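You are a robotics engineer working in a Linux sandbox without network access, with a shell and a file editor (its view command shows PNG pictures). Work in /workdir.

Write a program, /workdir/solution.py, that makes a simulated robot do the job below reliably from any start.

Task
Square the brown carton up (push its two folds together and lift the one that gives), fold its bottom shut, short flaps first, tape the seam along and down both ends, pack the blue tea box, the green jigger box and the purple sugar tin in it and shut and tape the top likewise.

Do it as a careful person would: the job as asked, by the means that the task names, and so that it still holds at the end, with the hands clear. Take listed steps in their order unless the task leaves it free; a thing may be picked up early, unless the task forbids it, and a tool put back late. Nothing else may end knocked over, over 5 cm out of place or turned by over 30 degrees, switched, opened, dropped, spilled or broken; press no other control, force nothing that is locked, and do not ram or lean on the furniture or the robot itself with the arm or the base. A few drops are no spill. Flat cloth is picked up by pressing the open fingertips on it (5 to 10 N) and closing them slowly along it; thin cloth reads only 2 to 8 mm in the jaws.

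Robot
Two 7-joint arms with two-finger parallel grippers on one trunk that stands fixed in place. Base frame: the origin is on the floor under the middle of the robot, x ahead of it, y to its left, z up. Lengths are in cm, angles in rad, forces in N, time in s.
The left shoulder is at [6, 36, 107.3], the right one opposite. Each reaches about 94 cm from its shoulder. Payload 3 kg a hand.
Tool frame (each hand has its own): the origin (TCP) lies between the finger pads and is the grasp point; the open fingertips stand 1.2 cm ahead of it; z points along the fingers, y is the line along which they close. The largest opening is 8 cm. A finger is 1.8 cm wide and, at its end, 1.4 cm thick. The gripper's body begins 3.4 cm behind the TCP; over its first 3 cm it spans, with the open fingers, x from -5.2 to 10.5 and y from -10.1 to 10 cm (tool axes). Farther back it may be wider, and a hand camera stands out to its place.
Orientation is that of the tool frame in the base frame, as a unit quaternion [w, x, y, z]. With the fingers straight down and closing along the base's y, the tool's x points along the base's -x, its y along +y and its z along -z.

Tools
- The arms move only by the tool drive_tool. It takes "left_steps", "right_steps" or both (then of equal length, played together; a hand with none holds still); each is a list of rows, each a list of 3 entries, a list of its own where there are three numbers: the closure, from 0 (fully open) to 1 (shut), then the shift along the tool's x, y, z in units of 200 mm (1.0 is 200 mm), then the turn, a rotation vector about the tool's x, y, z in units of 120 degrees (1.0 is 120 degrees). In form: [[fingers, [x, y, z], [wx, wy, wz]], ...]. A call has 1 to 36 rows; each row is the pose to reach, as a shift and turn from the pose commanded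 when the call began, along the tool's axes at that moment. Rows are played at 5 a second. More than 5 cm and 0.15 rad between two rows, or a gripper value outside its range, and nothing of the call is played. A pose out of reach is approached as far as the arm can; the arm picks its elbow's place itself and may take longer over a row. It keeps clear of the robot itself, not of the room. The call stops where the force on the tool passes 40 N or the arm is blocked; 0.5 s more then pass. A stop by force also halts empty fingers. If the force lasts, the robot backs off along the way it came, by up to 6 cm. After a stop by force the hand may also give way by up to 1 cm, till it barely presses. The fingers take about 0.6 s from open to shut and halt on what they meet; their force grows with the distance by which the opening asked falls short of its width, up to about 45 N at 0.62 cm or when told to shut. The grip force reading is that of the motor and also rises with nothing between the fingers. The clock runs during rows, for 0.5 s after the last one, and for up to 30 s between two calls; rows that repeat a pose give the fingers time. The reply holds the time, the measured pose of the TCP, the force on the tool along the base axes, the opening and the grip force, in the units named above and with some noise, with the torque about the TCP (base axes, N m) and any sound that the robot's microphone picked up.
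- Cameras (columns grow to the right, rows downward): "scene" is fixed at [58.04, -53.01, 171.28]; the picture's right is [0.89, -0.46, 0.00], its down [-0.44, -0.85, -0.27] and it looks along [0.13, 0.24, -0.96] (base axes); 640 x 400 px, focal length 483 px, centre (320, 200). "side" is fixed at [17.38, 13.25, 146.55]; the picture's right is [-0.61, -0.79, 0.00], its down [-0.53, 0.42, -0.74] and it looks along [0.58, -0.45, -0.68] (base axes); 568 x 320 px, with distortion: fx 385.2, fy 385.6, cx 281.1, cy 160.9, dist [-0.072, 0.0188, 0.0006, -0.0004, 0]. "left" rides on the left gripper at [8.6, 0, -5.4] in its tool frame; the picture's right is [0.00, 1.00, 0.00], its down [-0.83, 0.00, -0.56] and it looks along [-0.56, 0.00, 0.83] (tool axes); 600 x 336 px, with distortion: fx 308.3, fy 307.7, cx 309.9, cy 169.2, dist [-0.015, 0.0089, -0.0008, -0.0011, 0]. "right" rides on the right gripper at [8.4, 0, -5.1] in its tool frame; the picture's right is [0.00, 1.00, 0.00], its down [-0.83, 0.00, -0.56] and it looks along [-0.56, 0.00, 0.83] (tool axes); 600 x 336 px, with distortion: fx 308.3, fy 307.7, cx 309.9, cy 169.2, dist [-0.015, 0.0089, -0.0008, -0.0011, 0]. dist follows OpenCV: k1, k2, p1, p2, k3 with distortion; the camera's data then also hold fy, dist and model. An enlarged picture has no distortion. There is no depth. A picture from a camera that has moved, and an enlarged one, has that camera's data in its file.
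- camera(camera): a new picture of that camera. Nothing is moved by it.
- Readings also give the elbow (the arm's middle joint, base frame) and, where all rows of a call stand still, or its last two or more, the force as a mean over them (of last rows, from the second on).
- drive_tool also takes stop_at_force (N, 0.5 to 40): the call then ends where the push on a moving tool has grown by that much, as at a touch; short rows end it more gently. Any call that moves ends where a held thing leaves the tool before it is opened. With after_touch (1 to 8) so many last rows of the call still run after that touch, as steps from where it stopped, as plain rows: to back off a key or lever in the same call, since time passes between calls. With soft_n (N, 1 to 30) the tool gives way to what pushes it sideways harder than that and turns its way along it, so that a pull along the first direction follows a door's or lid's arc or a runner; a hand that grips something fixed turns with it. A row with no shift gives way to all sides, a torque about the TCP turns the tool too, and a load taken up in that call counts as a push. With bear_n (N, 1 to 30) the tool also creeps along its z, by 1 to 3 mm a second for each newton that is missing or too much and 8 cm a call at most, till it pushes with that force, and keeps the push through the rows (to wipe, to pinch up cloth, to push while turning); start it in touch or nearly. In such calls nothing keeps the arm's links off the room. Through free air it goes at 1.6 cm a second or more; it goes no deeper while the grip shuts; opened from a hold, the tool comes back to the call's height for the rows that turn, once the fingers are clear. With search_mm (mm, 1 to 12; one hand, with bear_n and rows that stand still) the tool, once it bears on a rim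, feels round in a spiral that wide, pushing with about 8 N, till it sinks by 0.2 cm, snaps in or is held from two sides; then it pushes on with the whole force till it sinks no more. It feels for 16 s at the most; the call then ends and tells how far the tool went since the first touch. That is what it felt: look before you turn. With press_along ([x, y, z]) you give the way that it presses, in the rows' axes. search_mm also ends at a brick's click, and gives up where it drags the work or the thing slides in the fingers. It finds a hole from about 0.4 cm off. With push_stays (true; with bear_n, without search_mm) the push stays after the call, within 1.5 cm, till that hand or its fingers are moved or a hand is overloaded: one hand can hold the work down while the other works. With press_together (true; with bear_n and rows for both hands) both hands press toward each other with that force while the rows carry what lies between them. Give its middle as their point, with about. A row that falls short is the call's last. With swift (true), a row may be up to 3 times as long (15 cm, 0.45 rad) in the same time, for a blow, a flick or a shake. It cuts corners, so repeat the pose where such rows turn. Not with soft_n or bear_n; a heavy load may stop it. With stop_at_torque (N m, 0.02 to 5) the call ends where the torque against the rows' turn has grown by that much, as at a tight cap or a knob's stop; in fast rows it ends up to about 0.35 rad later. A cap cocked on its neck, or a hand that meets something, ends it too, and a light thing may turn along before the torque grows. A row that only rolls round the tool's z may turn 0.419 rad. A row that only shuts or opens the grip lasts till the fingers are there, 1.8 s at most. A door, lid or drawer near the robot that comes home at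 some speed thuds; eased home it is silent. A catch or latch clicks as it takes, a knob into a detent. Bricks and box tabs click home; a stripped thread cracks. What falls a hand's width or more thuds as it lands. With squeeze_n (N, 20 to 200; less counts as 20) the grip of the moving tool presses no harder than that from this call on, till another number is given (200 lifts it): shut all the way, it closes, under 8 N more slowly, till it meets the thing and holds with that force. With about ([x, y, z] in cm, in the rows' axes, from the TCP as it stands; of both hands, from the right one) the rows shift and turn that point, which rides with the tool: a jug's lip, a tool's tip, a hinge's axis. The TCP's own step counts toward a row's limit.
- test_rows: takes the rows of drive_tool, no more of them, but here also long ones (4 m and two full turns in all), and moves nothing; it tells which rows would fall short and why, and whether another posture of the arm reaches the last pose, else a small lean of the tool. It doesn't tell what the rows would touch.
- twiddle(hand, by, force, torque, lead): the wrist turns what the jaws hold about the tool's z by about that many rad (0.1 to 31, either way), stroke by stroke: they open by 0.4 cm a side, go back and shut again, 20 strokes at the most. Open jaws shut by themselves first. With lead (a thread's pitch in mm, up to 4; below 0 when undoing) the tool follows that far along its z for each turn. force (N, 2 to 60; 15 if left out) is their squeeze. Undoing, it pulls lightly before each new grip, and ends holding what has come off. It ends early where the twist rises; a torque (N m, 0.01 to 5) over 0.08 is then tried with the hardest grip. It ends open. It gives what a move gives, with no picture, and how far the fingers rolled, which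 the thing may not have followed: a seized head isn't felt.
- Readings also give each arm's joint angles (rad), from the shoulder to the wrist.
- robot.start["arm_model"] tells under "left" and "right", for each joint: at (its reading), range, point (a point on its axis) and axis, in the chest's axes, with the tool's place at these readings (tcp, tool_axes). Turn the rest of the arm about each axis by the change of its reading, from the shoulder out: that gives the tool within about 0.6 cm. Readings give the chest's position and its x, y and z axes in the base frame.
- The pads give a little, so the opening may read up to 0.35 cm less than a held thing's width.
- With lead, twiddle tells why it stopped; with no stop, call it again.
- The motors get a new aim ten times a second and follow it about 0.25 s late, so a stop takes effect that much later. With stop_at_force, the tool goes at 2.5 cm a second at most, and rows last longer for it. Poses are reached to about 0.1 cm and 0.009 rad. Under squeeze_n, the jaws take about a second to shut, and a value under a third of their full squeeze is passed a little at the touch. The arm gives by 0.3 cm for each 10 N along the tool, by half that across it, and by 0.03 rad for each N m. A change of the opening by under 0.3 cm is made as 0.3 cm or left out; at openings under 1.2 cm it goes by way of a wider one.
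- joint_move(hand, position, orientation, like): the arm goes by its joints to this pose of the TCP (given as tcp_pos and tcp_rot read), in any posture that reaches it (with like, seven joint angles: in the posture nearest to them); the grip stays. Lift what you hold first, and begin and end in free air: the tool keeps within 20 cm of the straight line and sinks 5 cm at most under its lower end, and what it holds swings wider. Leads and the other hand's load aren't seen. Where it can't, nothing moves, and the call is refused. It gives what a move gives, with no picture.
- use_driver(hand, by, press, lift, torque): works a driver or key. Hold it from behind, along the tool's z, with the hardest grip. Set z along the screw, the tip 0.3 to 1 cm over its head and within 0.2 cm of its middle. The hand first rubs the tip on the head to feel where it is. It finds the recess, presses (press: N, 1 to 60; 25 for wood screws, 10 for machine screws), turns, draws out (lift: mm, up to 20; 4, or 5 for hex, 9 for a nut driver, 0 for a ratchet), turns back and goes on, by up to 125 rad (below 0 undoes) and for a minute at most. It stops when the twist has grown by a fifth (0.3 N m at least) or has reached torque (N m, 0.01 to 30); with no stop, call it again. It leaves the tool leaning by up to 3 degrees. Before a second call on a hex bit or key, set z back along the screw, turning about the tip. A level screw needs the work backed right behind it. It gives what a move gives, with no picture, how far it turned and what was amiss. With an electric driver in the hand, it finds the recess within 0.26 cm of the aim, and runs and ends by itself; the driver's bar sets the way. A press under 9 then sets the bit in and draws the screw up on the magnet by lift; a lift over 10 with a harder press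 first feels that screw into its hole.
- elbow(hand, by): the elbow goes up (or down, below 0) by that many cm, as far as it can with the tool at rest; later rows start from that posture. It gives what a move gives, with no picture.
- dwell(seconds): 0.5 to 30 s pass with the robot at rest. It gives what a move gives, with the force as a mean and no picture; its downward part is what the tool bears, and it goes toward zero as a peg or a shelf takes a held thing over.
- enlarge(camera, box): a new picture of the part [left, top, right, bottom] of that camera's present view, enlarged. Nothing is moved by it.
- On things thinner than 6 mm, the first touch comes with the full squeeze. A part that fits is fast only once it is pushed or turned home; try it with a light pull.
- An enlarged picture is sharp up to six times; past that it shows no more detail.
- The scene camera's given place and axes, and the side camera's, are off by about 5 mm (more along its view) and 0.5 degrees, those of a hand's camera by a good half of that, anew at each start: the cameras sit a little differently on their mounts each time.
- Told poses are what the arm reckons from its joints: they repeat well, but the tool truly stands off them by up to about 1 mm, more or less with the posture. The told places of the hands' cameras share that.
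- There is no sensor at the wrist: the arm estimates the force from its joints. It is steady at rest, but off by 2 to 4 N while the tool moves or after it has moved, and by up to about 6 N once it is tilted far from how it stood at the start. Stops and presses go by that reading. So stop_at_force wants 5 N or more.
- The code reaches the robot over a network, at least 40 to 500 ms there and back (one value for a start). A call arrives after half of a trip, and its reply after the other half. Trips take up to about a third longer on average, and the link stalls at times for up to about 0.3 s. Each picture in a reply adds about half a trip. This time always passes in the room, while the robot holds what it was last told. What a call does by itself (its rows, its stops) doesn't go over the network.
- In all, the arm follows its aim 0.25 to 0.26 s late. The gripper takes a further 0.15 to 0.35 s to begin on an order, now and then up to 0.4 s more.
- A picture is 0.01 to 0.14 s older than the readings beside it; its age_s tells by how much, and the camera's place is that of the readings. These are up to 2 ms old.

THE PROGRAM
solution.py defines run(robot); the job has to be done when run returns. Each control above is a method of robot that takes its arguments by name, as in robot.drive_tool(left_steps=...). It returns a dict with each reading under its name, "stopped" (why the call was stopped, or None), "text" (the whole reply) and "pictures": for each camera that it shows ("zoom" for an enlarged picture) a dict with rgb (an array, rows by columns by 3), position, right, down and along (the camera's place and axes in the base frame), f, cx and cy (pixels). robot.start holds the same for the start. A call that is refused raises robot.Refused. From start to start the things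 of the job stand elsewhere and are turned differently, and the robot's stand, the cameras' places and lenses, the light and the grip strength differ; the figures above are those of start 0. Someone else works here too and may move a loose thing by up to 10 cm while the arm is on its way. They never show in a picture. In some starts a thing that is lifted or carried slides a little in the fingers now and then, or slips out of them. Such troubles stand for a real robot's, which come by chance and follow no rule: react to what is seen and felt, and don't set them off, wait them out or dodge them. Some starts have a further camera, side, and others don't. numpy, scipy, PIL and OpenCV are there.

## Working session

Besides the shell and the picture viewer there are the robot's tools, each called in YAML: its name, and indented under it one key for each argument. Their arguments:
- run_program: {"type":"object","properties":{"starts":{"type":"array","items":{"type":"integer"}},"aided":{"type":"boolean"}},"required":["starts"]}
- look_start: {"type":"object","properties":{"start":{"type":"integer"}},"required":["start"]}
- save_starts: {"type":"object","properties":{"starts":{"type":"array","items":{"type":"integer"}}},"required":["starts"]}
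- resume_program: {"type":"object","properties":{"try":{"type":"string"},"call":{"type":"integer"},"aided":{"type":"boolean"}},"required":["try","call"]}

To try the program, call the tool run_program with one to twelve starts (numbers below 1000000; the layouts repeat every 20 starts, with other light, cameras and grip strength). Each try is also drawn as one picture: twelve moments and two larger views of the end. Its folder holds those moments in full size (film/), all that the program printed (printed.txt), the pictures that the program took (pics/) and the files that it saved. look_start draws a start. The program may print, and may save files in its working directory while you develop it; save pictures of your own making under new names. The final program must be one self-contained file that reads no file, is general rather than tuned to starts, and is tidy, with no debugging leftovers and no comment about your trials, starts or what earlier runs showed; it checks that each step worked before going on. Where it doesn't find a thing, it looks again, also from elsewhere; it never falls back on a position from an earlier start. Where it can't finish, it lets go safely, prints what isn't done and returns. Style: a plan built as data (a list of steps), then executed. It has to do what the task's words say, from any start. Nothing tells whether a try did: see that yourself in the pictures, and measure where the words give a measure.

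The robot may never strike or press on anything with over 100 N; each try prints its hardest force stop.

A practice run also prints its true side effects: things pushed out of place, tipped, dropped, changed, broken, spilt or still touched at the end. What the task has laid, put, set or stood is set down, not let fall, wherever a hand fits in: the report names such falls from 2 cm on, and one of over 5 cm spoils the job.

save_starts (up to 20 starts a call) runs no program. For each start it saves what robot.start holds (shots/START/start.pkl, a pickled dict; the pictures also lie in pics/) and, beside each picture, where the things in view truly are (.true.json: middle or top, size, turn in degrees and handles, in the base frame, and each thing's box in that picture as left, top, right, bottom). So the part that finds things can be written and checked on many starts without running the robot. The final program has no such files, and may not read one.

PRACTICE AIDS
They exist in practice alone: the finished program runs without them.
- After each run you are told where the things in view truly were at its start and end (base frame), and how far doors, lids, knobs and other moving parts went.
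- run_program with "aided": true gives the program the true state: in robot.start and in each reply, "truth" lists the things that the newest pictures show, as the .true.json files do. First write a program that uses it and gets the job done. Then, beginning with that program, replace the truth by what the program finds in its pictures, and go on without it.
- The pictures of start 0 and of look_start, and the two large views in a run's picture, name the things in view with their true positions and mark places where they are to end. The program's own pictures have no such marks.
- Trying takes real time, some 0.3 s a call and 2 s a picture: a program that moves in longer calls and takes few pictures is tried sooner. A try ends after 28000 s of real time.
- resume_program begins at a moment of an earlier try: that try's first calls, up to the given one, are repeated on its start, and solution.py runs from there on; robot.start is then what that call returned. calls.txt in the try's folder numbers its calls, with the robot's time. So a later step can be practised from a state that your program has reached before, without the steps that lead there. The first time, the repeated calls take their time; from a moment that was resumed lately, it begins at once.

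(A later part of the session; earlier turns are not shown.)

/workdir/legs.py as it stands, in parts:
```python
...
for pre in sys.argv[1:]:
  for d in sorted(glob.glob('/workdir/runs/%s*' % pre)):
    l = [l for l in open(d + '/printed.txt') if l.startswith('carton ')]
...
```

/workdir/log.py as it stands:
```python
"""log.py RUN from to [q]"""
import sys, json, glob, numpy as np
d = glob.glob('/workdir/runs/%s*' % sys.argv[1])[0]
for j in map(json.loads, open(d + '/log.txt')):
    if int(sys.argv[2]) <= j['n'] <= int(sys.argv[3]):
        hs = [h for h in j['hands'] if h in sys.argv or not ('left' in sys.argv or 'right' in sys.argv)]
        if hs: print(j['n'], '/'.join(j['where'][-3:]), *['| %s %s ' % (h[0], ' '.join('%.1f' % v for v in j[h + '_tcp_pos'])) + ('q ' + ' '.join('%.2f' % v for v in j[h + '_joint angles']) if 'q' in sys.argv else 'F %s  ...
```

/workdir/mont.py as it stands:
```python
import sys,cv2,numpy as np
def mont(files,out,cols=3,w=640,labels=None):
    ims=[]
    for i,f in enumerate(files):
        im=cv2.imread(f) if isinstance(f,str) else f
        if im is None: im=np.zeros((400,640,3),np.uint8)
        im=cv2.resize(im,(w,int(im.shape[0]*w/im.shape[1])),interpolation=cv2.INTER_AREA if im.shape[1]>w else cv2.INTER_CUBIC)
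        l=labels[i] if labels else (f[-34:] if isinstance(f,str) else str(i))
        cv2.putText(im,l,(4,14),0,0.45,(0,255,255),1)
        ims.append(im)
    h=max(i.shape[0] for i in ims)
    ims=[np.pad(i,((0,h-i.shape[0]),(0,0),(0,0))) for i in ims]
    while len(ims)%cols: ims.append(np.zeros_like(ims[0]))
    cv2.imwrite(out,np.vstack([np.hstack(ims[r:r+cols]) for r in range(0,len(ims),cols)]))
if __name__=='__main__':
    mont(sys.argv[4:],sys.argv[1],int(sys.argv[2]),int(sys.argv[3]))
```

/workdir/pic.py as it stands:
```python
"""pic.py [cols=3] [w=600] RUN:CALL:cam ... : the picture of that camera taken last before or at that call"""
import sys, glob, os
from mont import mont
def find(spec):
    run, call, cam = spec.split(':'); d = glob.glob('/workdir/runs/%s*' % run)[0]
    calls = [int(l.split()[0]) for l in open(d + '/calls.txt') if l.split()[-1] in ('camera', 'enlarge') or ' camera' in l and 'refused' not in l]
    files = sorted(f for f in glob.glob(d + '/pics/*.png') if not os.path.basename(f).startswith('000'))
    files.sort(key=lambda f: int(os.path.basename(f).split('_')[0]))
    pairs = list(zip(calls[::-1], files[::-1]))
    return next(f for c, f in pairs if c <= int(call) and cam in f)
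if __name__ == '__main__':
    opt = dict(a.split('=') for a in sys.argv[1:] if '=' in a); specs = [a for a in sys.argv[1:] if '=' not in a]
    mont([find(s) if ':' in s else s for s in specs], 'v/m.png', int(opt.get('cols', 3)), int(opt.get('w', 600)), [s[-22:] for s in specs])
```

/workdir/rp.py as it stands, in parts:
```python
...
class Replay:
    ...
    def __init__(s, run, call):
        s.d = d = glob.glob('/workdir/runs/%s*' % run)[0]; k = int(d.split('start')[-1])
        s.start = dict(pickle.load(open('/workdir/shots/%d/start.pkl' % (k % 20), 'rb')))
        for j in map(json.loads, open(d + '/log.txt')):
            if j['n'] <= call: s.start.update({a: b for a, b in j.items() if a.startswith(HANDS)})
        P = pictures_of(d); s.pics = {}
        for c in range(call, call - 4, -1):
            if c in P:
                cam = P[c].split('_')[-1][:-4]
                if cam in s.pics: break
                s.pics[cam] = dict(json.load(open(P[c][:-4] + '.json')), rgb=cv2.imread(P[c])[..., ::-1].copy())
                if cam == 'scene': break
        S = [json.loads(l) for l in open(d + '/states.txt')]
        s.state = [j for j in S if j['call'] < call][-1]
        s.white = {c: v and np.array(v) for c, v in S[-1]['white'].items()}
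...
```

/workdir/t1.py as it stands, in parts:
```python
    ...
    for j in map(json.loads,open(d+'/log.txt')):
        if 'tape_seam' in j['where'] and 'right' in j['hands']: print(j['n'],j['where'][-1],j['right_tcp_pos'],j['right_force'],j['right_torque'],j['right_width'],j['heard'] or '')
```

run_program:
  starts: [40,41,42,43,44,55]
  aided: true

```text
start 40: the program ran to its end; ended at 1079 s after 575 calls; force stops 0; side effects: kit tape gun on the floor; picture: runs/073_start40/film.png
truly, at the start (base frame, cm): brown carton middle [75.2, -37.3, 74.2], turned -153.0 degrees; blue tea box middle [61.9, -17.6, 76.1], turned 49.0 degrees; brown carton inside top [73.2, -33.3, 80.8], turned -153.0 degrees; green jigger box middle [68.7, 5.0, 76.1], turned -145.0 degrees; purple sugar tin middle [86.6, -13.1, 76.0], turned 132.0 degrees; brown carton right bottom flap middle [57.3, -37.4, 74.4], turned to -0.0 degrees (shut 90.0, open 0.0); brown carton back bottom flap middle [59.8, -35.7, 75.0], turned to 0.0 degrees (shut 90.0, open 0.0); brown carton right wall middle [60.9, -44.5, 74.4], turned to 2.0 degrees (shut 90.0, open 0.0); brown carton back wall middle [63.6, -43.2, 75.0], turned to 178.0 degrees (shut 90.0, open 0.0); brown carton right top flap middle [64.5, -51.7, 74.4], turned to -0.0 degrees (shut 90.0, open 0.0); brown carton back top flap middle [67.4, -50.7, 75.0], turned to 0.0 degrees (shut 90.0, open 0.0); brown carton front bottom flap middle [71.4, -29.8, 74.2], turned to 0.0 degrees (shut 90.0, open 0.0); brown carton left bottom flap middle [74.3, -28.8, 74.8], turned to 0.0 degrees (shut 90.0, open 0.0); brown carton left wall middle [77.9, -35.9, 74.8], turned to 2.0 degrees (shut 90.0, open 0.0)
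truly, at the end (base frame, cm): brown carton middle [64.4, -15.4, 85.6], turned -20.0 degrees; blue tea box middle [70.0, 25.1, 76.1], turned 90.0 degrees; brown carton inside top [66.7, -9.1, 90.1], turned -20.0 degrees; green jigger box middle [60.0, 25.2, 76.1], turned -90.0 degrees; purple sugar tin middle [80.0, 25.1, 76.0], turned -137.0 degrees; brown carton left wall middle [57.9, -5.9, 85.6], turned to 87.0 degrees (shut 90.0, open 0.0); brown carton left bottom flap middle [60.9, -7.2, 90.3], turned to 90.6 degrees (shut 90.0, open 0.0); brown carton front bottom flap middle [65.5, -12.2, 90.7], turned to 90.3 degrees (shut 90.0, open 0.0)
truly, parts that move: brown carton right bottom flap turns from 90 (shut) to 0 (open) degrees: -0 at the start, -0 to 150.9 on the way, 91.3 at the end; brown carton back bottom flap turns from 90 (shut) to 0 (open) degrees: 0 at the start, 0 to 90.4 on the way, 90.4 at the end; brown carton right wall turns from 90 (shut) to 0 (open) degrees: 2 at the start, 2 to 135 on the way, 87 at the end; brown carton back wall turns from 90 (shut) to 0 (open) degrees: 178 at the start, 45 to 178 on the way, 93 at the end; brown carton right top flap turns from 90 (shut) to 0 (open) degrees: -0 at the start, -0.1 to -0 on the way, -0.1 at the end; brown carton back top flap turns from 90 (shut) to 0 (open) degrees: 0 at the start, 0 to 1.3 on the way, 0.6 at the end; brown carton front bottom flap turns from 90 (shut) to 0 (open) degrees: 0 at the start, -0.3 to 90.4 on the way, 90.3 at the end; brown carton left bottom flap turns from 90 (shut) to 0 (open) degrees: 0 at the start, 0 to 149.9 on the way, 90.6 at the end
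step 1 call 35 ['hover', 'travel', 'play', 'need']
set the things aside: a move was stopped: stopped in row 9 (left hand): the held thing left the tool; the commanded pose is now the measured one
letting go: the blue tea box is not in the fingers
step 7 call 310 ['tape_seam', 'lay_gun_down', 'play', 'need']
tape the bottom: a move was stopped: stopped in row 19 (right hand): the held thing left the tool; the commanded pose is now the measured one
step 7 call 403 ['tape_seam', 'lay_gun_down', 'play', 'need']
tape the bottom: a move was stopped: stopped in row 6 (right hand): the held thing left the tool; the commanded pose is now the measured one
step 8 call 480 ['take_gun', 'find_gun', 'search', 'need']
put the tape gun back: the tape gun is not to be seen
step 8 call 522 ['put_gun_back', 'search', 'need']
put the tape gun back: the tape gun is not to be seen
step 8 call 564 ['put_gun_back', 'search', 'need']
put the tape gun back: the tape gun is not to be seen
GAVE UP at 8
carton 66.72 -9.12 -20.3

start 41: the program ran to its end; ended at 69 s after 49 calls; force stops 0; side effects: none; picture: runs/073_start41/film.png
truly, at the start (base frame, cm): blue tea box middle [85.3, 4.4, 76.1], turned 180.0 degrees; brown carton inside top [68.1, -27.3, 80.8], turned -95.0 degrees; green jigger box middle [80.6, -7.7, 76.1], turned 87.0 degrees; purple sugar tin middle [57.9, -9.8, 76.0], turned 96.0 degrees; brown carton back bottom flap middle [63.0, -39.8, 75.0], turned to 0.0 degrees (shut 90.0, open 0.0); brown carton front bottom flap middle [64.2, -26.9, 74.2], turned to 0.0 degrees (shut 90.0, open 0.0); brown carton back wall middle [71.4, -40.6, 75.0], turned to 178.0 degrees (shut 90.0, open 0.0); brown carton left bottom flap middle [64.9, -23.9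, 74.8], turned to 0.0 degrees (shut 90.0, open 0.0); brown carton left wall middle [72.9, -24.7, 74.8], turned to 2.0 degrees (shut 90.0, open 0.0); brown carton back top flap middle [79.7, -41.4, 75.0], turned to 0.0 degrees (shut 90.0, open 0.0); brown carton front top flap middle [80.9, -28.5, 74.2], turned to 0.0 degrees (shut 90.0, open 0.0); brown carton left top flap middle [80.8, -25.4, 74.8], turned to 0.0 degrees (shut 90.0, open 0.0); teal tape gun middle [75.0, -65.1, 76.9], turned 10.0 degrees; folded lilac t-shirt middle [75.4, 54.9, 77.1], turned -89.0 degrees; folded lilac t-shirt middle [74.6, 55.3, 75.0], turned -91.0 degrees
truly, at the end (base frame, cm): blue tea box middle [60.0, 24.9, 76.1], turned -90.0 degrees; brown carton inside top [68.1, -27.3, 80.8], turned -95.0 degrees; green jigger box middle [80.6, -7.7, 76.1], turned 87.0 degrees; purple sugar tin middle [70.0, 24.6, 76.0], turned -174.0 degrees; brown carton back bottom flap middle [63.0, -39.8, 75.0], turned to 0.0 degrees (shut 90.0, open 0.0); brown carton right bottom flap middle [63.1, -42.9, 74.4], turned to -0.0 degrees (shut 90.0, open 0.0); brown carton back wall middle [71.4, -40.6, 75.0], turned to 178.0 degrees (shut 90.0, open 0.0); brown carton front bottom flap middle [64.2, -26.9, 74.2], turned to 0.0 degrees (shut 90.0, open 0.0); brown carton left bottom flap middle [64.9, -23.9, 74.8], turned to 0.0 degrees (shut 90.0, open 0.0)
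truly, parts that move: brown carton back bottom flap turns from 90 (shut) to 0 (open) degrees: 0 at the start, 0 to 0 on the way, 0 at the end; brown carton front bottom flap turns from 90 (shut) to 0 (open) degrees: 0 at the start, 0 to 0 on the way, 0 at the end; brown carton back wall turns from 90 (shut) to 0 (open) degrees: 178 at the start, 178 to 178 on the way, 178 at the end; brown carton left bottom flap turns from 90 (shut) to 0 (open) degrees: 0 at the start, 0 to 0 on the way, 0 at the end; brown carton left wall turns from 90 (shut) to 0 (open) degrees: 2 at the start, 2 to 2 on the way, 2 at the end; brown carton back top flap turns from 90 (shut) to 0 (open) degrees: 0 at the start, 0 to 0 on the way, 0 at the end; brown carton front top flap turns from 90 (shut) to 0 (open) degrees: 0 at the start, 0 to 0 on the way, 0 at the end; brown carton left top flap turns from 90 (shut) to 0 (open) degrees: 0 at the start, 0 to 0 on the way, 0 at the end
step 1 call 49 ['hover', 'travel', 'route', 'need']
set the things aside: the right arm does not reach there
step 1 call 49 ['hover', 'travel', 'route', 'need']
set the things aside: the right arm does not reach there
step 1 call 49 ['hover', 'travel', 'route', 'need']
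set the things aside: the right arm does not reach there
GAVE UP at 1

start 42: the program ran to its end; ended at 980 s after 567 calls; force stops 0; side effects: none; picture: runs/073_start42/film.png
truly, at the start (base frame, cm): brown carton middle [67.5, -24.5, 74.2], turned -83.0 degrees; blue tea box middle [86.3, 6.5, 76.1], turned -134.0 degrees; brown carton inside top [63.0, -25.0, 80.8], turned -83.0 degrees; green jigger box middle [74.1, 1.0, 76.1], turned -15.0 degrees; purple sugar tin middle [88.2, -6.2, 76.0], turned -175.0 degrees; brown carton back bottom flap middle [60.6, -38.3, 75.0], turned to 0.0 degrees (shut 90.0, open 0.0); brown carton back wall middle [68.9, -37.4, 75.0], turned to 178.0 degrees (shut 90.0, open 0.0); brown carton front bottom flap middle [59.1, -25.4, 74.2], turned to 0.0 degrees (shut 90.0, open 0.0); brown carton left bottom flap middle [59.2, -22.4, 74.8], turned to 0.0 degrees (shut 90.0, open 0.0); brown carton back top flap middle [77.3, -36.4, 75.0], turned to 0.0 degrees (shut 90.0, open 0.0); brown carton left wall middle [67.1, -21.5, 74.8], turned to 2.0 degrees (shut 90.0, open 0.0); brown carton front top flap middle [75.8, -23.5, 74.2], turned to 0.0 degrees (shut 90.0, open 0.0); brown carton left top flap middle [75.1, -20.6, 74.8], turned to 0.0 degrees (shut 90.0, open 0.0)
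truly, at the end (base frame, cm): brown carton middle [64.5, -15.7, 79.2], turned 160.0 degrees
truly, parts that move: brown carton back bottom flap turns from 90 (shut) to 0 (open) degrees: 0 at the start, 0 to 90.4 on the way, 90 at the end; brown carton back wall turns from 90 (shut) to 0 (open) degrees: 178 at the start, 45 to 178 on the way, 93 at the end; brown carton front bottom flap turns from 90 (shut) to 0 (open) degrees: 0 at the start, -0.1 to 90.4 on the way, 90 at the end; brown carton left bottom flap turns from 90 (shut) to 0 (open) degrees: 0 at the start, 0 to 148.5 on the way, 89.7 at the end; brown carton back top flap turns from 90 (shut) to 0 (open) degrees: 0 at the start, -128 to 90.4 on the way, 90.4 at the end; brown carton left wall turns from 90 (shut) to 0 (open) degrees: 2 at the start, 2 to 135 on the way, 87 at the end; brown carton front top flap turns from 90 (shut) to 0 (open) degrees: 0 at the start, -128.4 to 90.4 on the way, 90.3 at the end; brown carton left top flap turns from 90 (shut) to 0 (open) degrees: 0 at the start, -104.2 to 146.2 on the way, 90 at the end
ALL DONE t=956
carton 65.86 -9.31 -21.4

start 43: the program ran to its end; ended at 927 s after 620 calls; force stops 0; side effects: purple sugar tin was let fall 2 cm into its place; picture: runs/073_start43/film.png
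truly, at the start (base frame, cm): brown carton middle [78.3, -17.6, 74.2], turned -119.0 degrees; blue tea box middle [59.2, -7.5, 76.1], turned -88.0 degrees; brown carton inside top [74.4, -15.4, 80.8], turned -119.0 degrees; green jigger box middle [66.6, 7.4, 76.1], turned 47.0 degrees; purple sugar tin middle [77.0, 0.7, 76.0], turned -156.0 degrees; brown carton right bottom flap middle [63.6, -27.6, 74.4], turned to -0.0 degrees (shut 90.0, open 0.0); brown carton back bottom flap middle [64.7, -24.8, 75.0], turned to 0.0 degrees (shut 90.0, open 0.0); brown carton right wall middle [70.5, -31.6, 74.4], turned to 2.0 degrees (shut 90.0, open 0.0); brown carton back wall middle [72.0, -28.9, 75.0], turned to 178.0 degrees (shut 90.0, open 0.0); brown carton front bottom flap middle [71.0, -13.5, 74.2], turned to 0.0 degrees (shut 90.0, open 0.0); brown carton right top flap middle [77.5, -35.4, 74.4], turned to -0.0 degrees (shut 90.0, open 0.0); brown carton back top flap middle [79.3, -33.0, 75.0], turned to 0.0 degrees (shut 90.0, open 0.0); brown carton left bottom flap middle [72.8, -11.0, 74.8], turned to 0.0 degrees (shut 90.0, open 0.0); brown carton left wall middle [79.8, -14.9, 74.8], turned to 2.0 degrees (shut 90.0, open 0.0); brown carton front top flap middle [85.7, -21.6, 74.2], turned to 0.0 degrees (shut 90.0, open 0.0); brown carton left top flap middle [86.8, -18.8, 74.8], turned to 0.0 degrees (shut 90.0, open 0.0)
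truly, at the end (base frame, cm): brown carton middle [64.3, -15.5, 79.2], turned 160.0 degrees
truly, parts that move: brown carton right bottom flap turns from 90 (shut) to 0 (open) degrees: -0 at the start, -0 to 150.9 on the way, 89.7 at the end; brown carton back bottom flap turns from 90 (shut) to 0 (open) degrees: 0 at the start, 0 to 90.4 on the way, 90 at the end; brown carton right wall turns from 90 (shut) to 0 (open) degrees: 2 at the start, 2 to 135 on the way, 87 at the end; brown carton back wall turns from 90 (shut) to 0 (open) degrees: 178 at the start, 45 to 178 on the way, 93 at the end; brown carton front bottom flap turns from 90 (shut) to 0 (open) degrees: 0 at the start, -0.1 to 90.4 on the way, 90 at the end; brown carton right top flap turns from 90 (shut) to 0 (open) degrees: -0 at the start, -104.3 to 140.5 on the way, 90 at the end; brown carton back top flap turns from 90 (shut) to 0 (open) degrees: 0 at the start, -125.7 to 90.4 on the way, 90.4 at the end; brown carton left bottom flap turns from 90 (shut) to 0 (open) degrees: 0 at the start, 0 to 152.8 on the way, 90.2 at the end
step 1 call 17 ['hover', 'rise', 'play', 'need']
set the things aside: a move was stopped: stopped in row 2 (left hand): the held thing left the tool; the commanded pose is now the measured one
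letting go: the green jigger box is not in the fingers
step 15 call 440 ['approach', 'rise', 'play', 'need']
pack the purple sugar tin: a move was stopped: stopped in row 3 (left hand): the held thing left the tool; the commanded pose is now the measured one
letting go: the purple sugar tin is not in the fingers
ALL DONE t=906
carton 66.04 -9.24 -20.3

start 44: the program ran to its end; ended at 1092 s after 661 calls; force stops 0; side effects: purple sugar tin was let fall 2 cm into its place; picture: runs/073_start44/film.png
truly, at the start (base frame, cm): blue tea box middle [64.0, 3.1, 76.1], turned -93.0 degrees; brown carton inside top [74.0, -20.6, 80.8], turned -117.0 degrees; green jigger box middle [76.9, 7.6, 76.1], turned -71.0 degrees; purple sugar tin middle [87.8, 2.7, 76.0], turned -83.0 degrees; brown carton back bottom flap middle [64.7, -30.5, 75.0], turned to 0.0 degrees (shut 90.0, open 0.0); brown carton front bottom flap middle [70.5, -18.8, 74.2], turned to 0.0 degrees (shut 90.0, open 0.0); brown carton back wall middle [72.2, -34.2, 75.0], turned to 178.0 degrees (shut 90.0, open 0.0); brown carton left bottom flap middle [72.2, -16.3, 74.8], turned to 0.0 degrees (shut 90.0, open 0.0); brown carton left wall middle [79.4, -19.9, 74.8], turned to 2.0 degrees (shut 90.0, open 0.0); brown carton back top flap middle [79.7, -38.0, 75.0], turned to 0.0 degrees (shut 90.0, open 0.0); brown carton front top flap middle [85.5, -26.3, 74.2], turned to 0.0 degrees (shut 90.0, open 0.0); brown carton left top flap middle [86.5, -23.5, 74.8], turned to 0.0 degrees (shut 90.0, open 0.0); folded lilac t-shirt middle [75.5, 59.9, 77.1], turned -89.0 degrees; folded lilac t-shirt middle [74.6, 60.2, 75.0], turned -91.0 degrees
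truly, at the end (base frame, cm): brown carton middle [64.5, -14.0, 79.2], turned 155.0 degrees; brown carton right top flap middle [61.3, -5.0, 83.9], turned to 89.6 degrees (shut 90.0, open 0.0); brown carton right wall middle [58.2, -3.8, 79.2], turned to 87.1 degrees (shut 90.0, open 0.0)
truly, parts that move: brown carton back bottom flap turns from 90 (shut) to 0 (open) degrees: 0 at the start, 0 to 90.4 on the way, 90 at the end; brown carton front bottom flap turns from 90 (shut) to 0 (open) degrees: 0 at the start, -0.2 to 90.4 on the way, 90 at the end; brown carton back wall turns from 90 (shut) to 0 (open) degrees: 178 at the start, 45 to 178 on the way, 92.9 at the end; brown carton left bottom flap turns from 90 (shut) to 0 (open) degrees: 0 at the start, 0 to 148.7 on the way, 89.7 at the end; brown carton left wall turns from 90 (shut) to 0 (open) degrees: 2 at the start, 2 to 135 on the way, 87.1 at the end; brown carton back top flap turns from 90 (shut) to 0 (open) degrees: 0 at the start, -129.7 to 89.9 on the way, 89.7 at the end; brown carton front top flap turns from 90 (shut) to 0 (open) degrees: 0 at the start, -131.4 to 90.5 on the way, 89.2 at the end; brown carton left top flap turns from 90 (shut) to 0 (open) degrees: 0 at the start, -107.4 to 159 on the way, 96.3 at the end
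step 19 call 582 ['tape_seam', 'search', 'need']
tape the top: the tape on the seam is not to be seen
ALL DONE t=1066
carton 67.07 -7.79 -26.0

start 55: the program ran to its end; ended at 1361 s after 770 calls; force stops 0; side effects: purple sugar tin was let fall 2 cm into its place; picture: runs/073_start55/film.png
truly, at the start (base frame, cm): brown carton middle [73.8, -23.4, 74.2], turned -97.0 degrees; blue tea box middle [77.0, -6.1, 76.1], turned -69.0 degrees; brown carton inside top [69.3, -22.8, 80.8], turned -97.0 degrees; green jigger box middle [88.0, -5.9, 76.1], turned 106.0 degrees; purple sugar tin middle [81.1, 13.5, 76.0], turned -109.0 degrees; brown carton back bottom flap middle [63.8, -35.2, 75.0], turned to 0.0 degrees (shut 90.0, open 0.0); brown carton right bottom flap middle [63.8, -38.2, 74.4], turned to -0.0 degrees (shut 90.0, open 0.0); brown carton back wall middle [72.1, -36.3, 75.0], turned to 178.0 degrees (shut 90.0, open 0.0); brown carton right wall middle [71.7, -39.3, 74.4], turned to 2.0 degrees (shut 90.0, open 0.0); brown carton front bottom flap middle [65.4, -22.3, 74.2], turned to 0.0 degrees (shut 90.0, open 0.0); brown carton left bottom flap middle [66.2, -19.4, 74.8], turned to 0.0 degrees (shut 90.0, open 0.0); brown carton right top flap middle [79.6, -40.3, 74.4], turned to -0.0 degrees (shut 90.0, open 0.0); brown carton back top flap middle [80.4, -37.3, 75.0], turned to 0.0 degrees (shut 90.0, open 0.0); brown carton left wall middle [74.1, -20.4, 74.8], turned to 2.0 degrees (shut 90.0, open 0.0); brown carton front top flap middle [82.1, -24.5, 74.2], turned to 0.0 degrees (shut 90.0, open 0.0); brown carton left top flap middle [82.1, -21.4, 74.8], turned to 0.0 degrees (shut 90.0, open 0.0)
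truly, at the end (base frame, cm): brown carton middle [70.1, -12.5, 79.2], turned 160.0 degrees
truly, parts that move: brown carton back bottom flap turns from 90 (shut) to 0 (open) degrees: 0 at the start, 0 to 90.4 on the way, 90 at the end; brown carton right bottom flap turns from 90 (shut) to 0 (open) degrees: -0 at the start, -0 to 147.5 on the way, 89.6 at the end; brown carton back wall turns from 90 (shut) to 0 (open) degrees: 178 at the start, 45 to 178 on the way, 93 at the end; brown carton right wall turns from 90 (shut) to 0 (open) degrees: 2 at the start, 2 to 135 on the way, 87 at the end; brown carton front bottom flap turns from 90 (shut) to 0 (open) degrees: 0 at the start, -0.1 to 90.4 on the way, 90 at the end; brown carton left bottom flap turns from 90 (shut) to 0 (open) degrees: 0 at the start, 0 to 149.7 on the way, 89.7 at the end; brown carton right top flap turns from 90 (shut) to 0 (open) degrees: -0 at the start, -104.2 to 140.6 on the way, 90 at the end; brown carton back top flap turns from 90 (shut) to 0 (open) degrees: 0 at the start, -125.2 to 90.4 on the way, 90.4 at the end
step 1 call 59 ['hover', 'go', 'play', 'need']
set the things aside: an arm fell short of its aim
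letting go: an arm fell short of its aim
step 1 call 79 ['make_room', 'take', 'need']
set the things aside: the fingers met something on the way down
letting go: the green jigger box is not in the fingers
ALL DONE t=1332
carton 71.84 -6.13 -20.4
```

```bash
cd /workdir; grep -n -A200 "^7 tape" runs/073_start40/sight.txt | cut -c1-170 | head -40; python3 log.py 073_start40 300 420 right | cut -c1-170 | grep -v "^$" | awk 'NR<12 || /left the tool|gun_down|swing|pull|topple/' | head -40
```

```text
53:7 tape the bottom (call 263, t=443)
54-  #269 gun 0 (74.90, -70.23, 10.2 deg) [0.78 0.96 0.34 0.00 0.00]    4.6s
55-  #275 gun 0 (74.93, -70.41, 9.5 deg) [0.90 1.01 0.00 0.00 0.00] err -0.1 -0.3 -0 reck -0.1 -0.1 +0  0.2s
56-  #285 carton  (66.64, -9.13, -20.3 deg) [0.98 0.84] err +0.2 -0.1 -0 reck +0.1 -0.1 -0 bbf=52 btf=1 bw=93 fbf=53 ftf=1 lbf=91 ltf=0 lw=87 rbf=91 rtf=-0 rw=87 0.2s
57-  TROUBLE 310 Trouble('a move was stopped: stopped in row 19 (right hand): the held thing left the tool; the commanded pose is now the measured one') ['tape_seam', 'la
58-  #315 taped   [0.66 0.69 0.00 0.20]    0.0s
59-  #320 gun 180 (77.61, -49.81, -179.5 deg) [0.65 0.96 0.00 180.00 0.00] err +0.2 -0.1 -0 reck -2.5 -20.7 +8  4.9s
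60-  #326 gun 180 (77.74, -50.10, -181.8 deg) [0.37 0.96 0.13 180.00 0.00] err +0.1 +0.0 -3 reck +0.0 +0.3 -0  4.4s
61-  #337 gun 180 (64.67, -48.50, -180.5 deg) [0.53 0.93 0.00 180.00 0.00] err +0.2 +0.1 -2 reck +13.2 -1.5 -3  4.3s
62-  #343 gun 180 (63.67, -48.68, -179.5 deg) [0.92 0.83 0.00 180.00 0.00] err -0.8 -0.1 -0 reck +0.2 +0.1 -2  0.2s
63-  #363 gun 0 (72.32, -57.86, -59.2 deg) [0.86 0.93 0.38 0.00 0.00] err -0.1 -0.1 -0 reck -8.7 +9.1 +60  4.6s
64-  #369 gun 0 (72.22, -57.63, -59.2 deg) [0.96 0.51 0.00 0.00 0.00] err -0.2 +0.2 -0 reck -0.1 -0.1 -0  0.1s
65-  #378 carton  (66.68, -9.10, -20.3 deg) [0.97 0.89] err +0.1 -0.2 -0 reck +0.1 -0.2 -0 bbf=90 btf=1 bw=93 fbf=90 ftf=1 lbf=91 ltf=0 lw=87 rbf=91 rtf=-0 rw=87 0.2s
66-  TROUBLE 403 Trouble('a move was stopped: stopped in row 6 (right hand): the held thing left the tool; the commanded pose is now the measured one') ['tape_seam', 'lay
67-  #410 taped   [1.00 1.00 0.00 0.20]    0.0s
68-  #414 carton  (66.72, -9.12, -20.3 deg) [0.98 0.97] err +0.0 +0.0 -0 reck -0.0 +0.0 -0 fbf=90 lbf=91 lw=87 0.2s
69-  #418 taped   [1.00 1.00 0.00 0.20]    0.0s
70-8 put the tape gun back (call 418, t=773)
71-  #422 gun -90 (67.24, -46.10, -106.8 deg) [0.70 0.96 0.00 -90.00 21.50] err -0.3 -0.3 -2 reck +7.4 -24.4 -65  5.6s
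72-  #427 gun -90 (67.54, -45.91, -105.5 deg) [0.67 0.95 0.35 -90.00 21.50] err +0.0 -0.1 -0 reck -0.3 -0.3 -2  4.6s
73-  #434 gun -90 (67.76, -46.36, -104.8 deg) [0.40 0.73 0.69 -90.00 21.50] err +0.3 -0.6 +0 reck +0.0 -0.1 -0  5.4s
74-  #442 gun  None [0.88 0.00 0.89 -90.00 21.50]    3.5s
75-  #447 gun  None [0.88 0.00 0.38 -90.00 -17.00]    3.8s
76-  #452 gun  None [0.89 0.00 0.39 -90.00 -17.00]    4.2s
77-  #458 gun  None [0.88 0.00 0.95 -90.00 21.50]    3.6s
78-  #463 gun  None [0.88 0.00 0.90 -90.00 21.50]    3.4s
79-  #469 gun  None [0.90 0.00 0.36 -90.00 -17.00]    4.4s
80-  #474 gun  None [0.88 0.00 0.36 -90.00 -17.00]    3.6s
81-  #480 gun  None [0.87 0.00 0.97 -90.00 21.50]    3.3s
82-  TROUBLE 480 Trouble('the tape gun is not to be seen') ['put_gun_back', 'take_gun', 'find_gun', 'search', 'need']
83-  #485 gun  None [0.89 0.00 0.37 -90.00 -33.00]    3.8s
84-  #489 gun  None [0.89 0.00 0.37 -90.00 -17.00]    4.1s
85-  #494 gun  None [0.89 0.00 0.36 -90.00 -33.00]    4.1s
86-  #500 gun  None [0.88 0.00 0.97 -90.00 21.50]    3.9s
87-  #505 gun  None [0.87 0.00 0.90 -90.00 21.50]    3.6s
88-  #511 gun  None [0.89 0.00 0.38 -90.00 -17.00]    4.0s
89-  #516 gun  None [0.89 0.00 0.38 -90.00 -17.00]    4.1s
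90-  #522 gun  None [0.87 0.00 0.95 -90.00 21.50]    3.2s
91-  TROUBLE 522 Trouble('the tape gun is not to be seen') ['put_gun_back', 'search', 'need']
92-  #527 gun  None [0.91 0.00 0.37 -90.00 -17.00]    4.0s
304 tape_seam/lay_tape/roll | r 45.4 -1.2 100.8 F -3 -0 -1 w2.38  
305 tape_seam/lay_tape/roll | r 45.4 -1.2 98.9 F -2 0 -2 w2.38  
306 tape_seam/lay_tape/roll | r 39.5 0.9 102.5 F -1 -1 -1 w2.38 snap 
309 tape_seam/lay_tape/roll | r 55.0 -4.8 115.3 F -1 -0 -1 w2.20  
310 tape_seam/lay_gun_down | r 68.2 -46.3 113.5 F -1 -0 6 w0.00 thud stopped in row 19 (right hand): the held thing lef
311 let_go/rest/travel | r 44.0 -46.0 106.0 F -2 -1 2 w0.00  
316 take_gun/find_gun/travel | r 58.0 -60.0 108.0 F -1 -2 1 w6.43  
321 approach/hover/travel | r 73.4 -50.4 101.0 F -2 -2 2 w2.43  
322 close_in/approach/hover | r 73.3 -50.3 86.2 F -0 -1 1 w2.43  
327 take_gun/find_gun/pull_gun | r 73.5 -50.5 83.2 F -2 -1 2 w2.43  
328 take_gun/find_gun/pull_gun | r 73.5 -50.5 81.1 F -2 -2 2 w2.43  stopped in row 11 (right hand): the force on the t
329 find_gun/pull_gun/bear | r 73.5 -50.5 81.1 F -5 -2 9 w2.47  
330 find_gun/pull_gun/bear | r 73.5 -50.5 81.1 F -5 -2 11 w2.47  
331 find_gun/pull_gun/shift | r 59.8 -48.5 81.0 F -1 -1 10 w2.47  
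344 find_gun/swing_gun/grip_handle | r 76.8 -50.3 81.5 F -0 -2 2 w5.63  
345 find_gun/swing_gun/grip_handle | r 76.8 -50.3 77.0 F 1 -1 0 w5.63  
346 swing_gun/grip_handle/jaws | r 76.8 -50.3 77.0 F 1 0 -0 w2.21  
347 take_gun/find_gun/swing_gun | r 57.9 -50.6 103.8 F -1 -2 -3 w2.20  
348 find_gun/swing_gun/shift | r 57.9 -50.5 108.9 F -2 -1 -5 w2.20  
349 find_gun/swing_gun/travel | r 73.3 -61.9 109.0 F -1 -4 -4 w2.20  
350 take_gun/find_gun/swing_gun | r 73.3 -61.8 109.0 F 1 -2 -4 w2.20  
351 take_gun/find_gun/swing_gun | r 71.0 -57.8 102.2 F 1 -3 4 w2.20  
352 take_gun/find_gun/swing_gun | r 68.5 -53.6 98.5 F 0 -0 2 w2.20  
353 take_gun/find_gun/swing_gun | r 66.5 -50.2 94.1 F -2 -1 0 w2.20  
354 take_gun/find_gun/swing_gun | r 65.1 -47.7 88.8 F -1 -2 -0 w2.20  
355 take_gun/find_gun/swing_gun | r 64.2 -46.0 83.1 F -1 -3 0 w2.20  
356 take_gun/find_gun/swing_gun | r 63.8 -45.5 77.0 F -1 -3 -1 w2.20  
357 find_gun/swing_gun/jaws | r 63.8 -45.5 77.0 F -0 -2 0 w5.60  
402 tape_seam/lay_gun_down | r 69.0 -53.1 98.8 F -1 -0 -1 w2.20  
403 tape_seam/lay_gun_down | r 68.5 -51.0 96.3 F -2 -0 3 w0.00  stopped in row 6 (right hand): the held thing left
```

View /workdir/runs/073_start40/film.png

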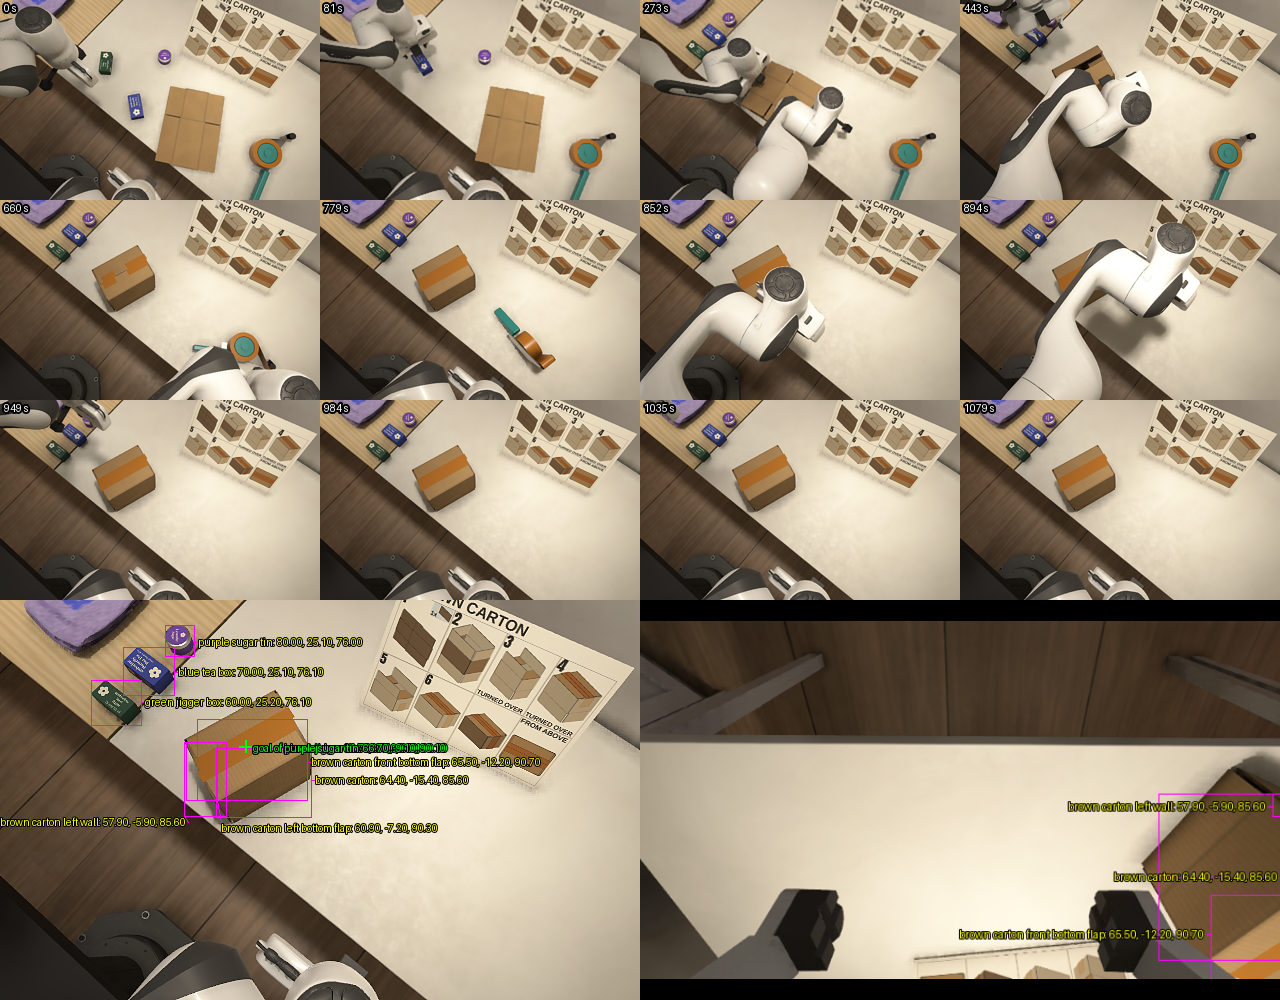

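```bash
cd /workdir && python3 log.py 073_start40 286 309 right | cut -c1-120; python3 log.py 073_start40 428 438 right | cut -c1-120; grep table_edge runs/073_start40/sight.txt; grep -A22 "^19 tape" runs/073_start44/sight.txt | cut -c1-150; python3 pic.py 073_start40:315:scene 073_start40:315:side 073_start40:427:scene 073_start44:582:scene cols=2 w=640
```

```text
290 tape_seam/lay_tape/roll | r 80.8 -14.2 105.2 F 1 -1 -0 w2.20  
291 tape_seam/lay_tape/roll | r 75.9 -12.4 112.1 F 0 -1 -0 w2.20  
292 tape_seam/lay_tape/roll | r 75.9 -12.4 111.0 F 1 1 5 w2.20 rip 
293 tape_seam/lay_tape/bear | r 75.9 -12.4 111.0 F 1 1 9 w2.20  
294 tape_seam/lay_tape/roll | r 73.8 -11.6 111.0 F 2 -1 8 w2.20 rip 
297 tape_seam/lay_tape/roll | r 54.0 -4.3 108.2 F 1 -1 5 w2.25 rip, rip 
298 tape_seam/lay_tape/roll | r 49.1 -2.5 107.0 F 0 0 4 w2.23 snap, rip, rip 
304 tape_seam/lay_tape/roll | r 45.4 -1.2 100.8 F -3 -0 -1 w2.38  
305 tape_seam/lay_tape/roll | r 45.4 -1.2 98.9 F -2 0 -2 w2.38  
306 tape_seam/lay_tape/roll | r 39.5 0.9 102.5 F -1 -1 -1 w2.38 snap 
309 tape_seam/lay_tape/roll | r 55.0 -4.8 115.3 F -1 -0 -1 w2.20  
428 approach/hover/travel | r 73.1 -49.9 101.0 F -2 -1 -0 w0.00  
430 close_in/approach/hover | r 73.2 -50.0 89.1 F -0 -2 -0 w0.00  
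435 take_gun/find_gun/topple_gun | r 73.5 -50.3 83.1 F -1 -2 2 w0.00  
436 take_gun/find_gun/topple_gun | r 63.7 -47.8 84.2 F -1 -2 2 w0.00  
437 take_gun/find_gun/rise | r 63.8 -47.7 104.0 F -2 -1 1 w0.00 thud, thud, thud 
438 take_gun/find_gun/travel | r 58.0 -60.0 108.0 F -1 -2 1 w6.41  
  #6 table_edge  52.5 []    0.0s
19 tape the top (call 484, t=775)
  #490 gun 0 (75.75, -60.50, 11.2 deg) [0.68 0.94 0.32 0.00 0.00] err +0.6 -0.2 +0 reck +0.5 -0.2 +1  4.9s
  #496 gun 0 (75.69, -60.26, 10.8 deg) [0.88 0.74 0.00 0.00 0.00] err +0.5 +0.0 -0 reck +0.6 -0.2 +0  0.3s
  #505 carton  (66.07, -9.16, -19.5 deg) [0.87 0.80] err -0.6 -0.2 +0 reck -0.5 -0.3 +1 bbf=90 btf=38 bw=93 ftf=38 ltf=96 lw=87 rtf=88 rw=87 0.5s
  #539 carton  (67.25, -7.71, -26.3 deg) [0.92 0.98] err +0.1 +0.2 -1 reck -1.0 -1.2 +5 rtf=90 rw=87 0.5s
  #543 taped   [0.20 0.60 0.60 0.43]    0.0s
  #547 taped   [0.20 0.60 0.60 0.43]    0.0s
  #552 taped   [0.00 0.23 0.60 0.43]    0.0s
  #559 taped   [0.17 0.60 0.60 0.60]    0.0s
  #564 taped   [0.20 0.60 0.60 0.00]    0.0s
  #570 taped   [0.00 0.60 0.34 0.43]    0.0s
  #575 taped   [0.23 0.00 0.00 0.43]    0.0s
  #582 taped   [0.20 0.60 0.60 0.31]    0.0s
  TROUBLE 582 Trouble('the tape on the seam is not to be seen') ['tape_seam', 'search', 'need']
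  #587 taped   [0.20 0.60 0.60 0.43]    0.0s
  #592 gun 0 (75.75, -60.60, 11.5 deg) [0.85 0.94 0.00 0.00 0.00] err +0.5 -0.1 +0 reck +0.4 +0.2 -0  0.1s
  #598 gun 0 (75.75, -60.54, 10.0 deg) [0.94 0.57 0.00 0.00 0.00] err +0.4 -0.0 -1 reck +0.5 -0.1 +0  0.1s
  #607 carton  (66.96, -7.79, -26.3 deg) [0.90 0.93] err -0.2 +0.2 -1 reck +0.1 +0.2 -1 btf=90 bw=93 ftf=89 ltf=96 lw=87 rtf=90 rw=87 0.2s
  #642 carton  (67.07, -7.79, -26.0 deg) [0.91 0.96] err -0.2 +0.2 -1 reck -0.4 +0.2 -1 rtf=90 rw=87 0.2s
  #646 taped   [0.17 0.69 1.00 0.46]    0.0s
20 put the tape gun back again (call 646, t=1066)
  #650 gun 0 (75.95, -60.80, 11.5 deg) [0.80 0.95 0.00 0.00 0.00]    0.2s
21 clear the hands (call 650, t=1066)
```

View /workdir/v/m.png

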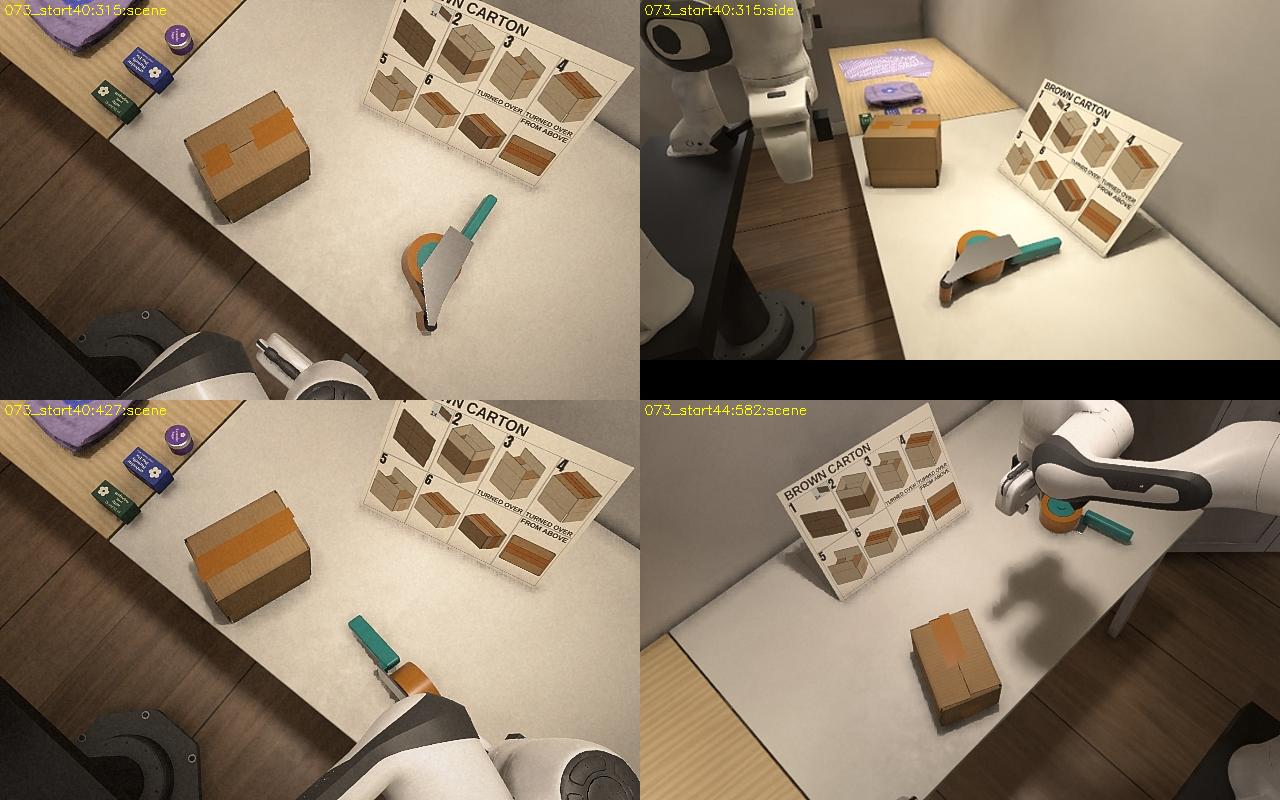

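```bash
cd /workdir && cat > tp.py <<'EOF'
"""tp.py RUNPREFIX...: forces and sounds of each taping"""
import sys, glob, json
for pre in sys.argv[1:]:
    for d in sorted(glob.glob('runs/%s*' % pre)):
        L = [j for j in map(json.loads, open(d + '/log.txt'))]
        line = ''
        for j in L + [dict(where=[], hands=[])]:
            if 'lay_tape' in j['where']:
                if 'right' in j['hands']:
                    s = (j['heard'] or '').replace('rip', 'r').replace('snap', 'S').replace(', ', '')
                    line += ' %s%.0f%s' % ('b' if 'bear' in j['where'] else '', j['right_force'][2], s) + ('(w%.2f)' % j['right_width'] if j['right_width'] > 2.24 else '')
                    if not line.startswith('#'): line = '#%d g%.0f' % (j['n'], j['right_gripper_force']) + line
            elif line: print(d[5:], line); line = ''
EOF
python3 tp.py 068 069 073 | cut -c1-210
```

```text
068_start6 #222 g36 -6 -4rrr 1 b6 5r 4rrrrr 2r -4rrr(w2.28) -3(w2.28) -7S -6
068_start9 #254 g24 -5 -5rr -4 b-4 b4r 5r 4rrrrrr(w2.26) -0r(w2.26) -5rr(w2.30) -4(w2.30) -6S(w2.30) -6
068_start9 #624 g24 -4 -5rr -3 b-4 b2r b7 5r 4rrrrrr(w2.28) 1r(w2.28) -4rr(w2.32) -4Sr(w2.32) -6S(w2.32) -4
069_start10 #223 g41 -3 -2rr 5r 5r 7rrrrr 4r -1rrr(w2.28) -2(w2.28) -4S -2
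069_start10 #511 g41 -3 -2rrr 4r b7 8r 11rrrrrr 6r -2rrr(w2.31) 0Sr(w2.31) -5S -2
069_start12 #224 g34 -4 -4rr -4 b-2 b4r 4r 8rrrrrr 4r -4rrr -4 -3S -3
069_start12 #518 g33 -4 -3rr -5 b2r b6 7r 7rrrrrr 6rr -4rr -3Sr -3S -3
069_start13 #227 g35 -5 -4rr -3 b1r b6 5r 9rrrrr 6r -3rrr -3 -4S -4
069_start13 #507 g35 -3 -3rr -4 b3r b6 5r 8rrrrr 4rr -4rr -2Sr -5S -3
069_start14 #228 g46 -6 -8rr -7 b-3 b2 1r 5rrrrrr 2r -7rr -5r -8S -7
069_start14 #513 g45 -8 -7rr -8 b-2r b3 3r 5rrrrr 2r -6rrr(w2.26) -6Sr(w2.26) -7S -7
069_start16 #211 g33 -1 0rr 2 b6r b9 9r 9rrrrrr 7r 1rrr -0 -2S -3
069_start16 #504 g32 -0 -2rrr 2 b3 b7r 6 9rrrrrr 7r 2rr 2Sr -1S -2
073_start40 #290 g22 -0 -0 5r b9 8r 5rr(w2.25) 4Srr -1(w2.38) -2(w2.38) -1S(w2.38) -1
073_start40 #383 g20 -0 0r 14 16r 4rrrr(w2.30) 4r(w2.29) 1r(w2.36) 0(w2.38) -0S(w2.36) -1
073_start42 #230 g39 -3 -2rr -3 b3r b7 7r 9rrrrrr 5r -3rrr(w2.26) -2(w2.26) -4S -4
073_start42 #509 g39 -3 -3rr -3 b3r b5 8r 7rrrrrr 3r -4rr -3Sr -4S -4
073_start43 #241 g39 -4 -5rr -4 b-4 b0 b5r 4r 7rrrrr 4r -4rrr -3 -5S -5
073_start43 #560 g39 -4 -5rr -4 b-4 b-3 b4r 3r 8rrrrr 6r -3rr -3Sr -5S -3
073_start44 #227 g32 -3 -4rr -4 b4r 4r 7rrrrrr 5r -2rrr -2 -5S -4
073_start44 #510 g32 -2 -6rr 5r 4r 6rrr 4 -2S(w2.29) -2(w2.29) -4(w2.26) -2
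073_start44 #613 g32 -3 -1rr 3r b7 5r 7rrrrrr 3r -2rrr(w2.29) -1Sr(w2.33) -5S(w2.26) -3
073_start55 #394 g31 -6 -6rr -6 b-6 b-5 b2r 1r 6rrrr 2r -4rrr -4 -5S -6
073_start55 #720 g32 -5 -7rr -5 b-5 b-5 b-4 b2r 2r 5rrrrrr 2r -6r -6Sr -6S -6
```

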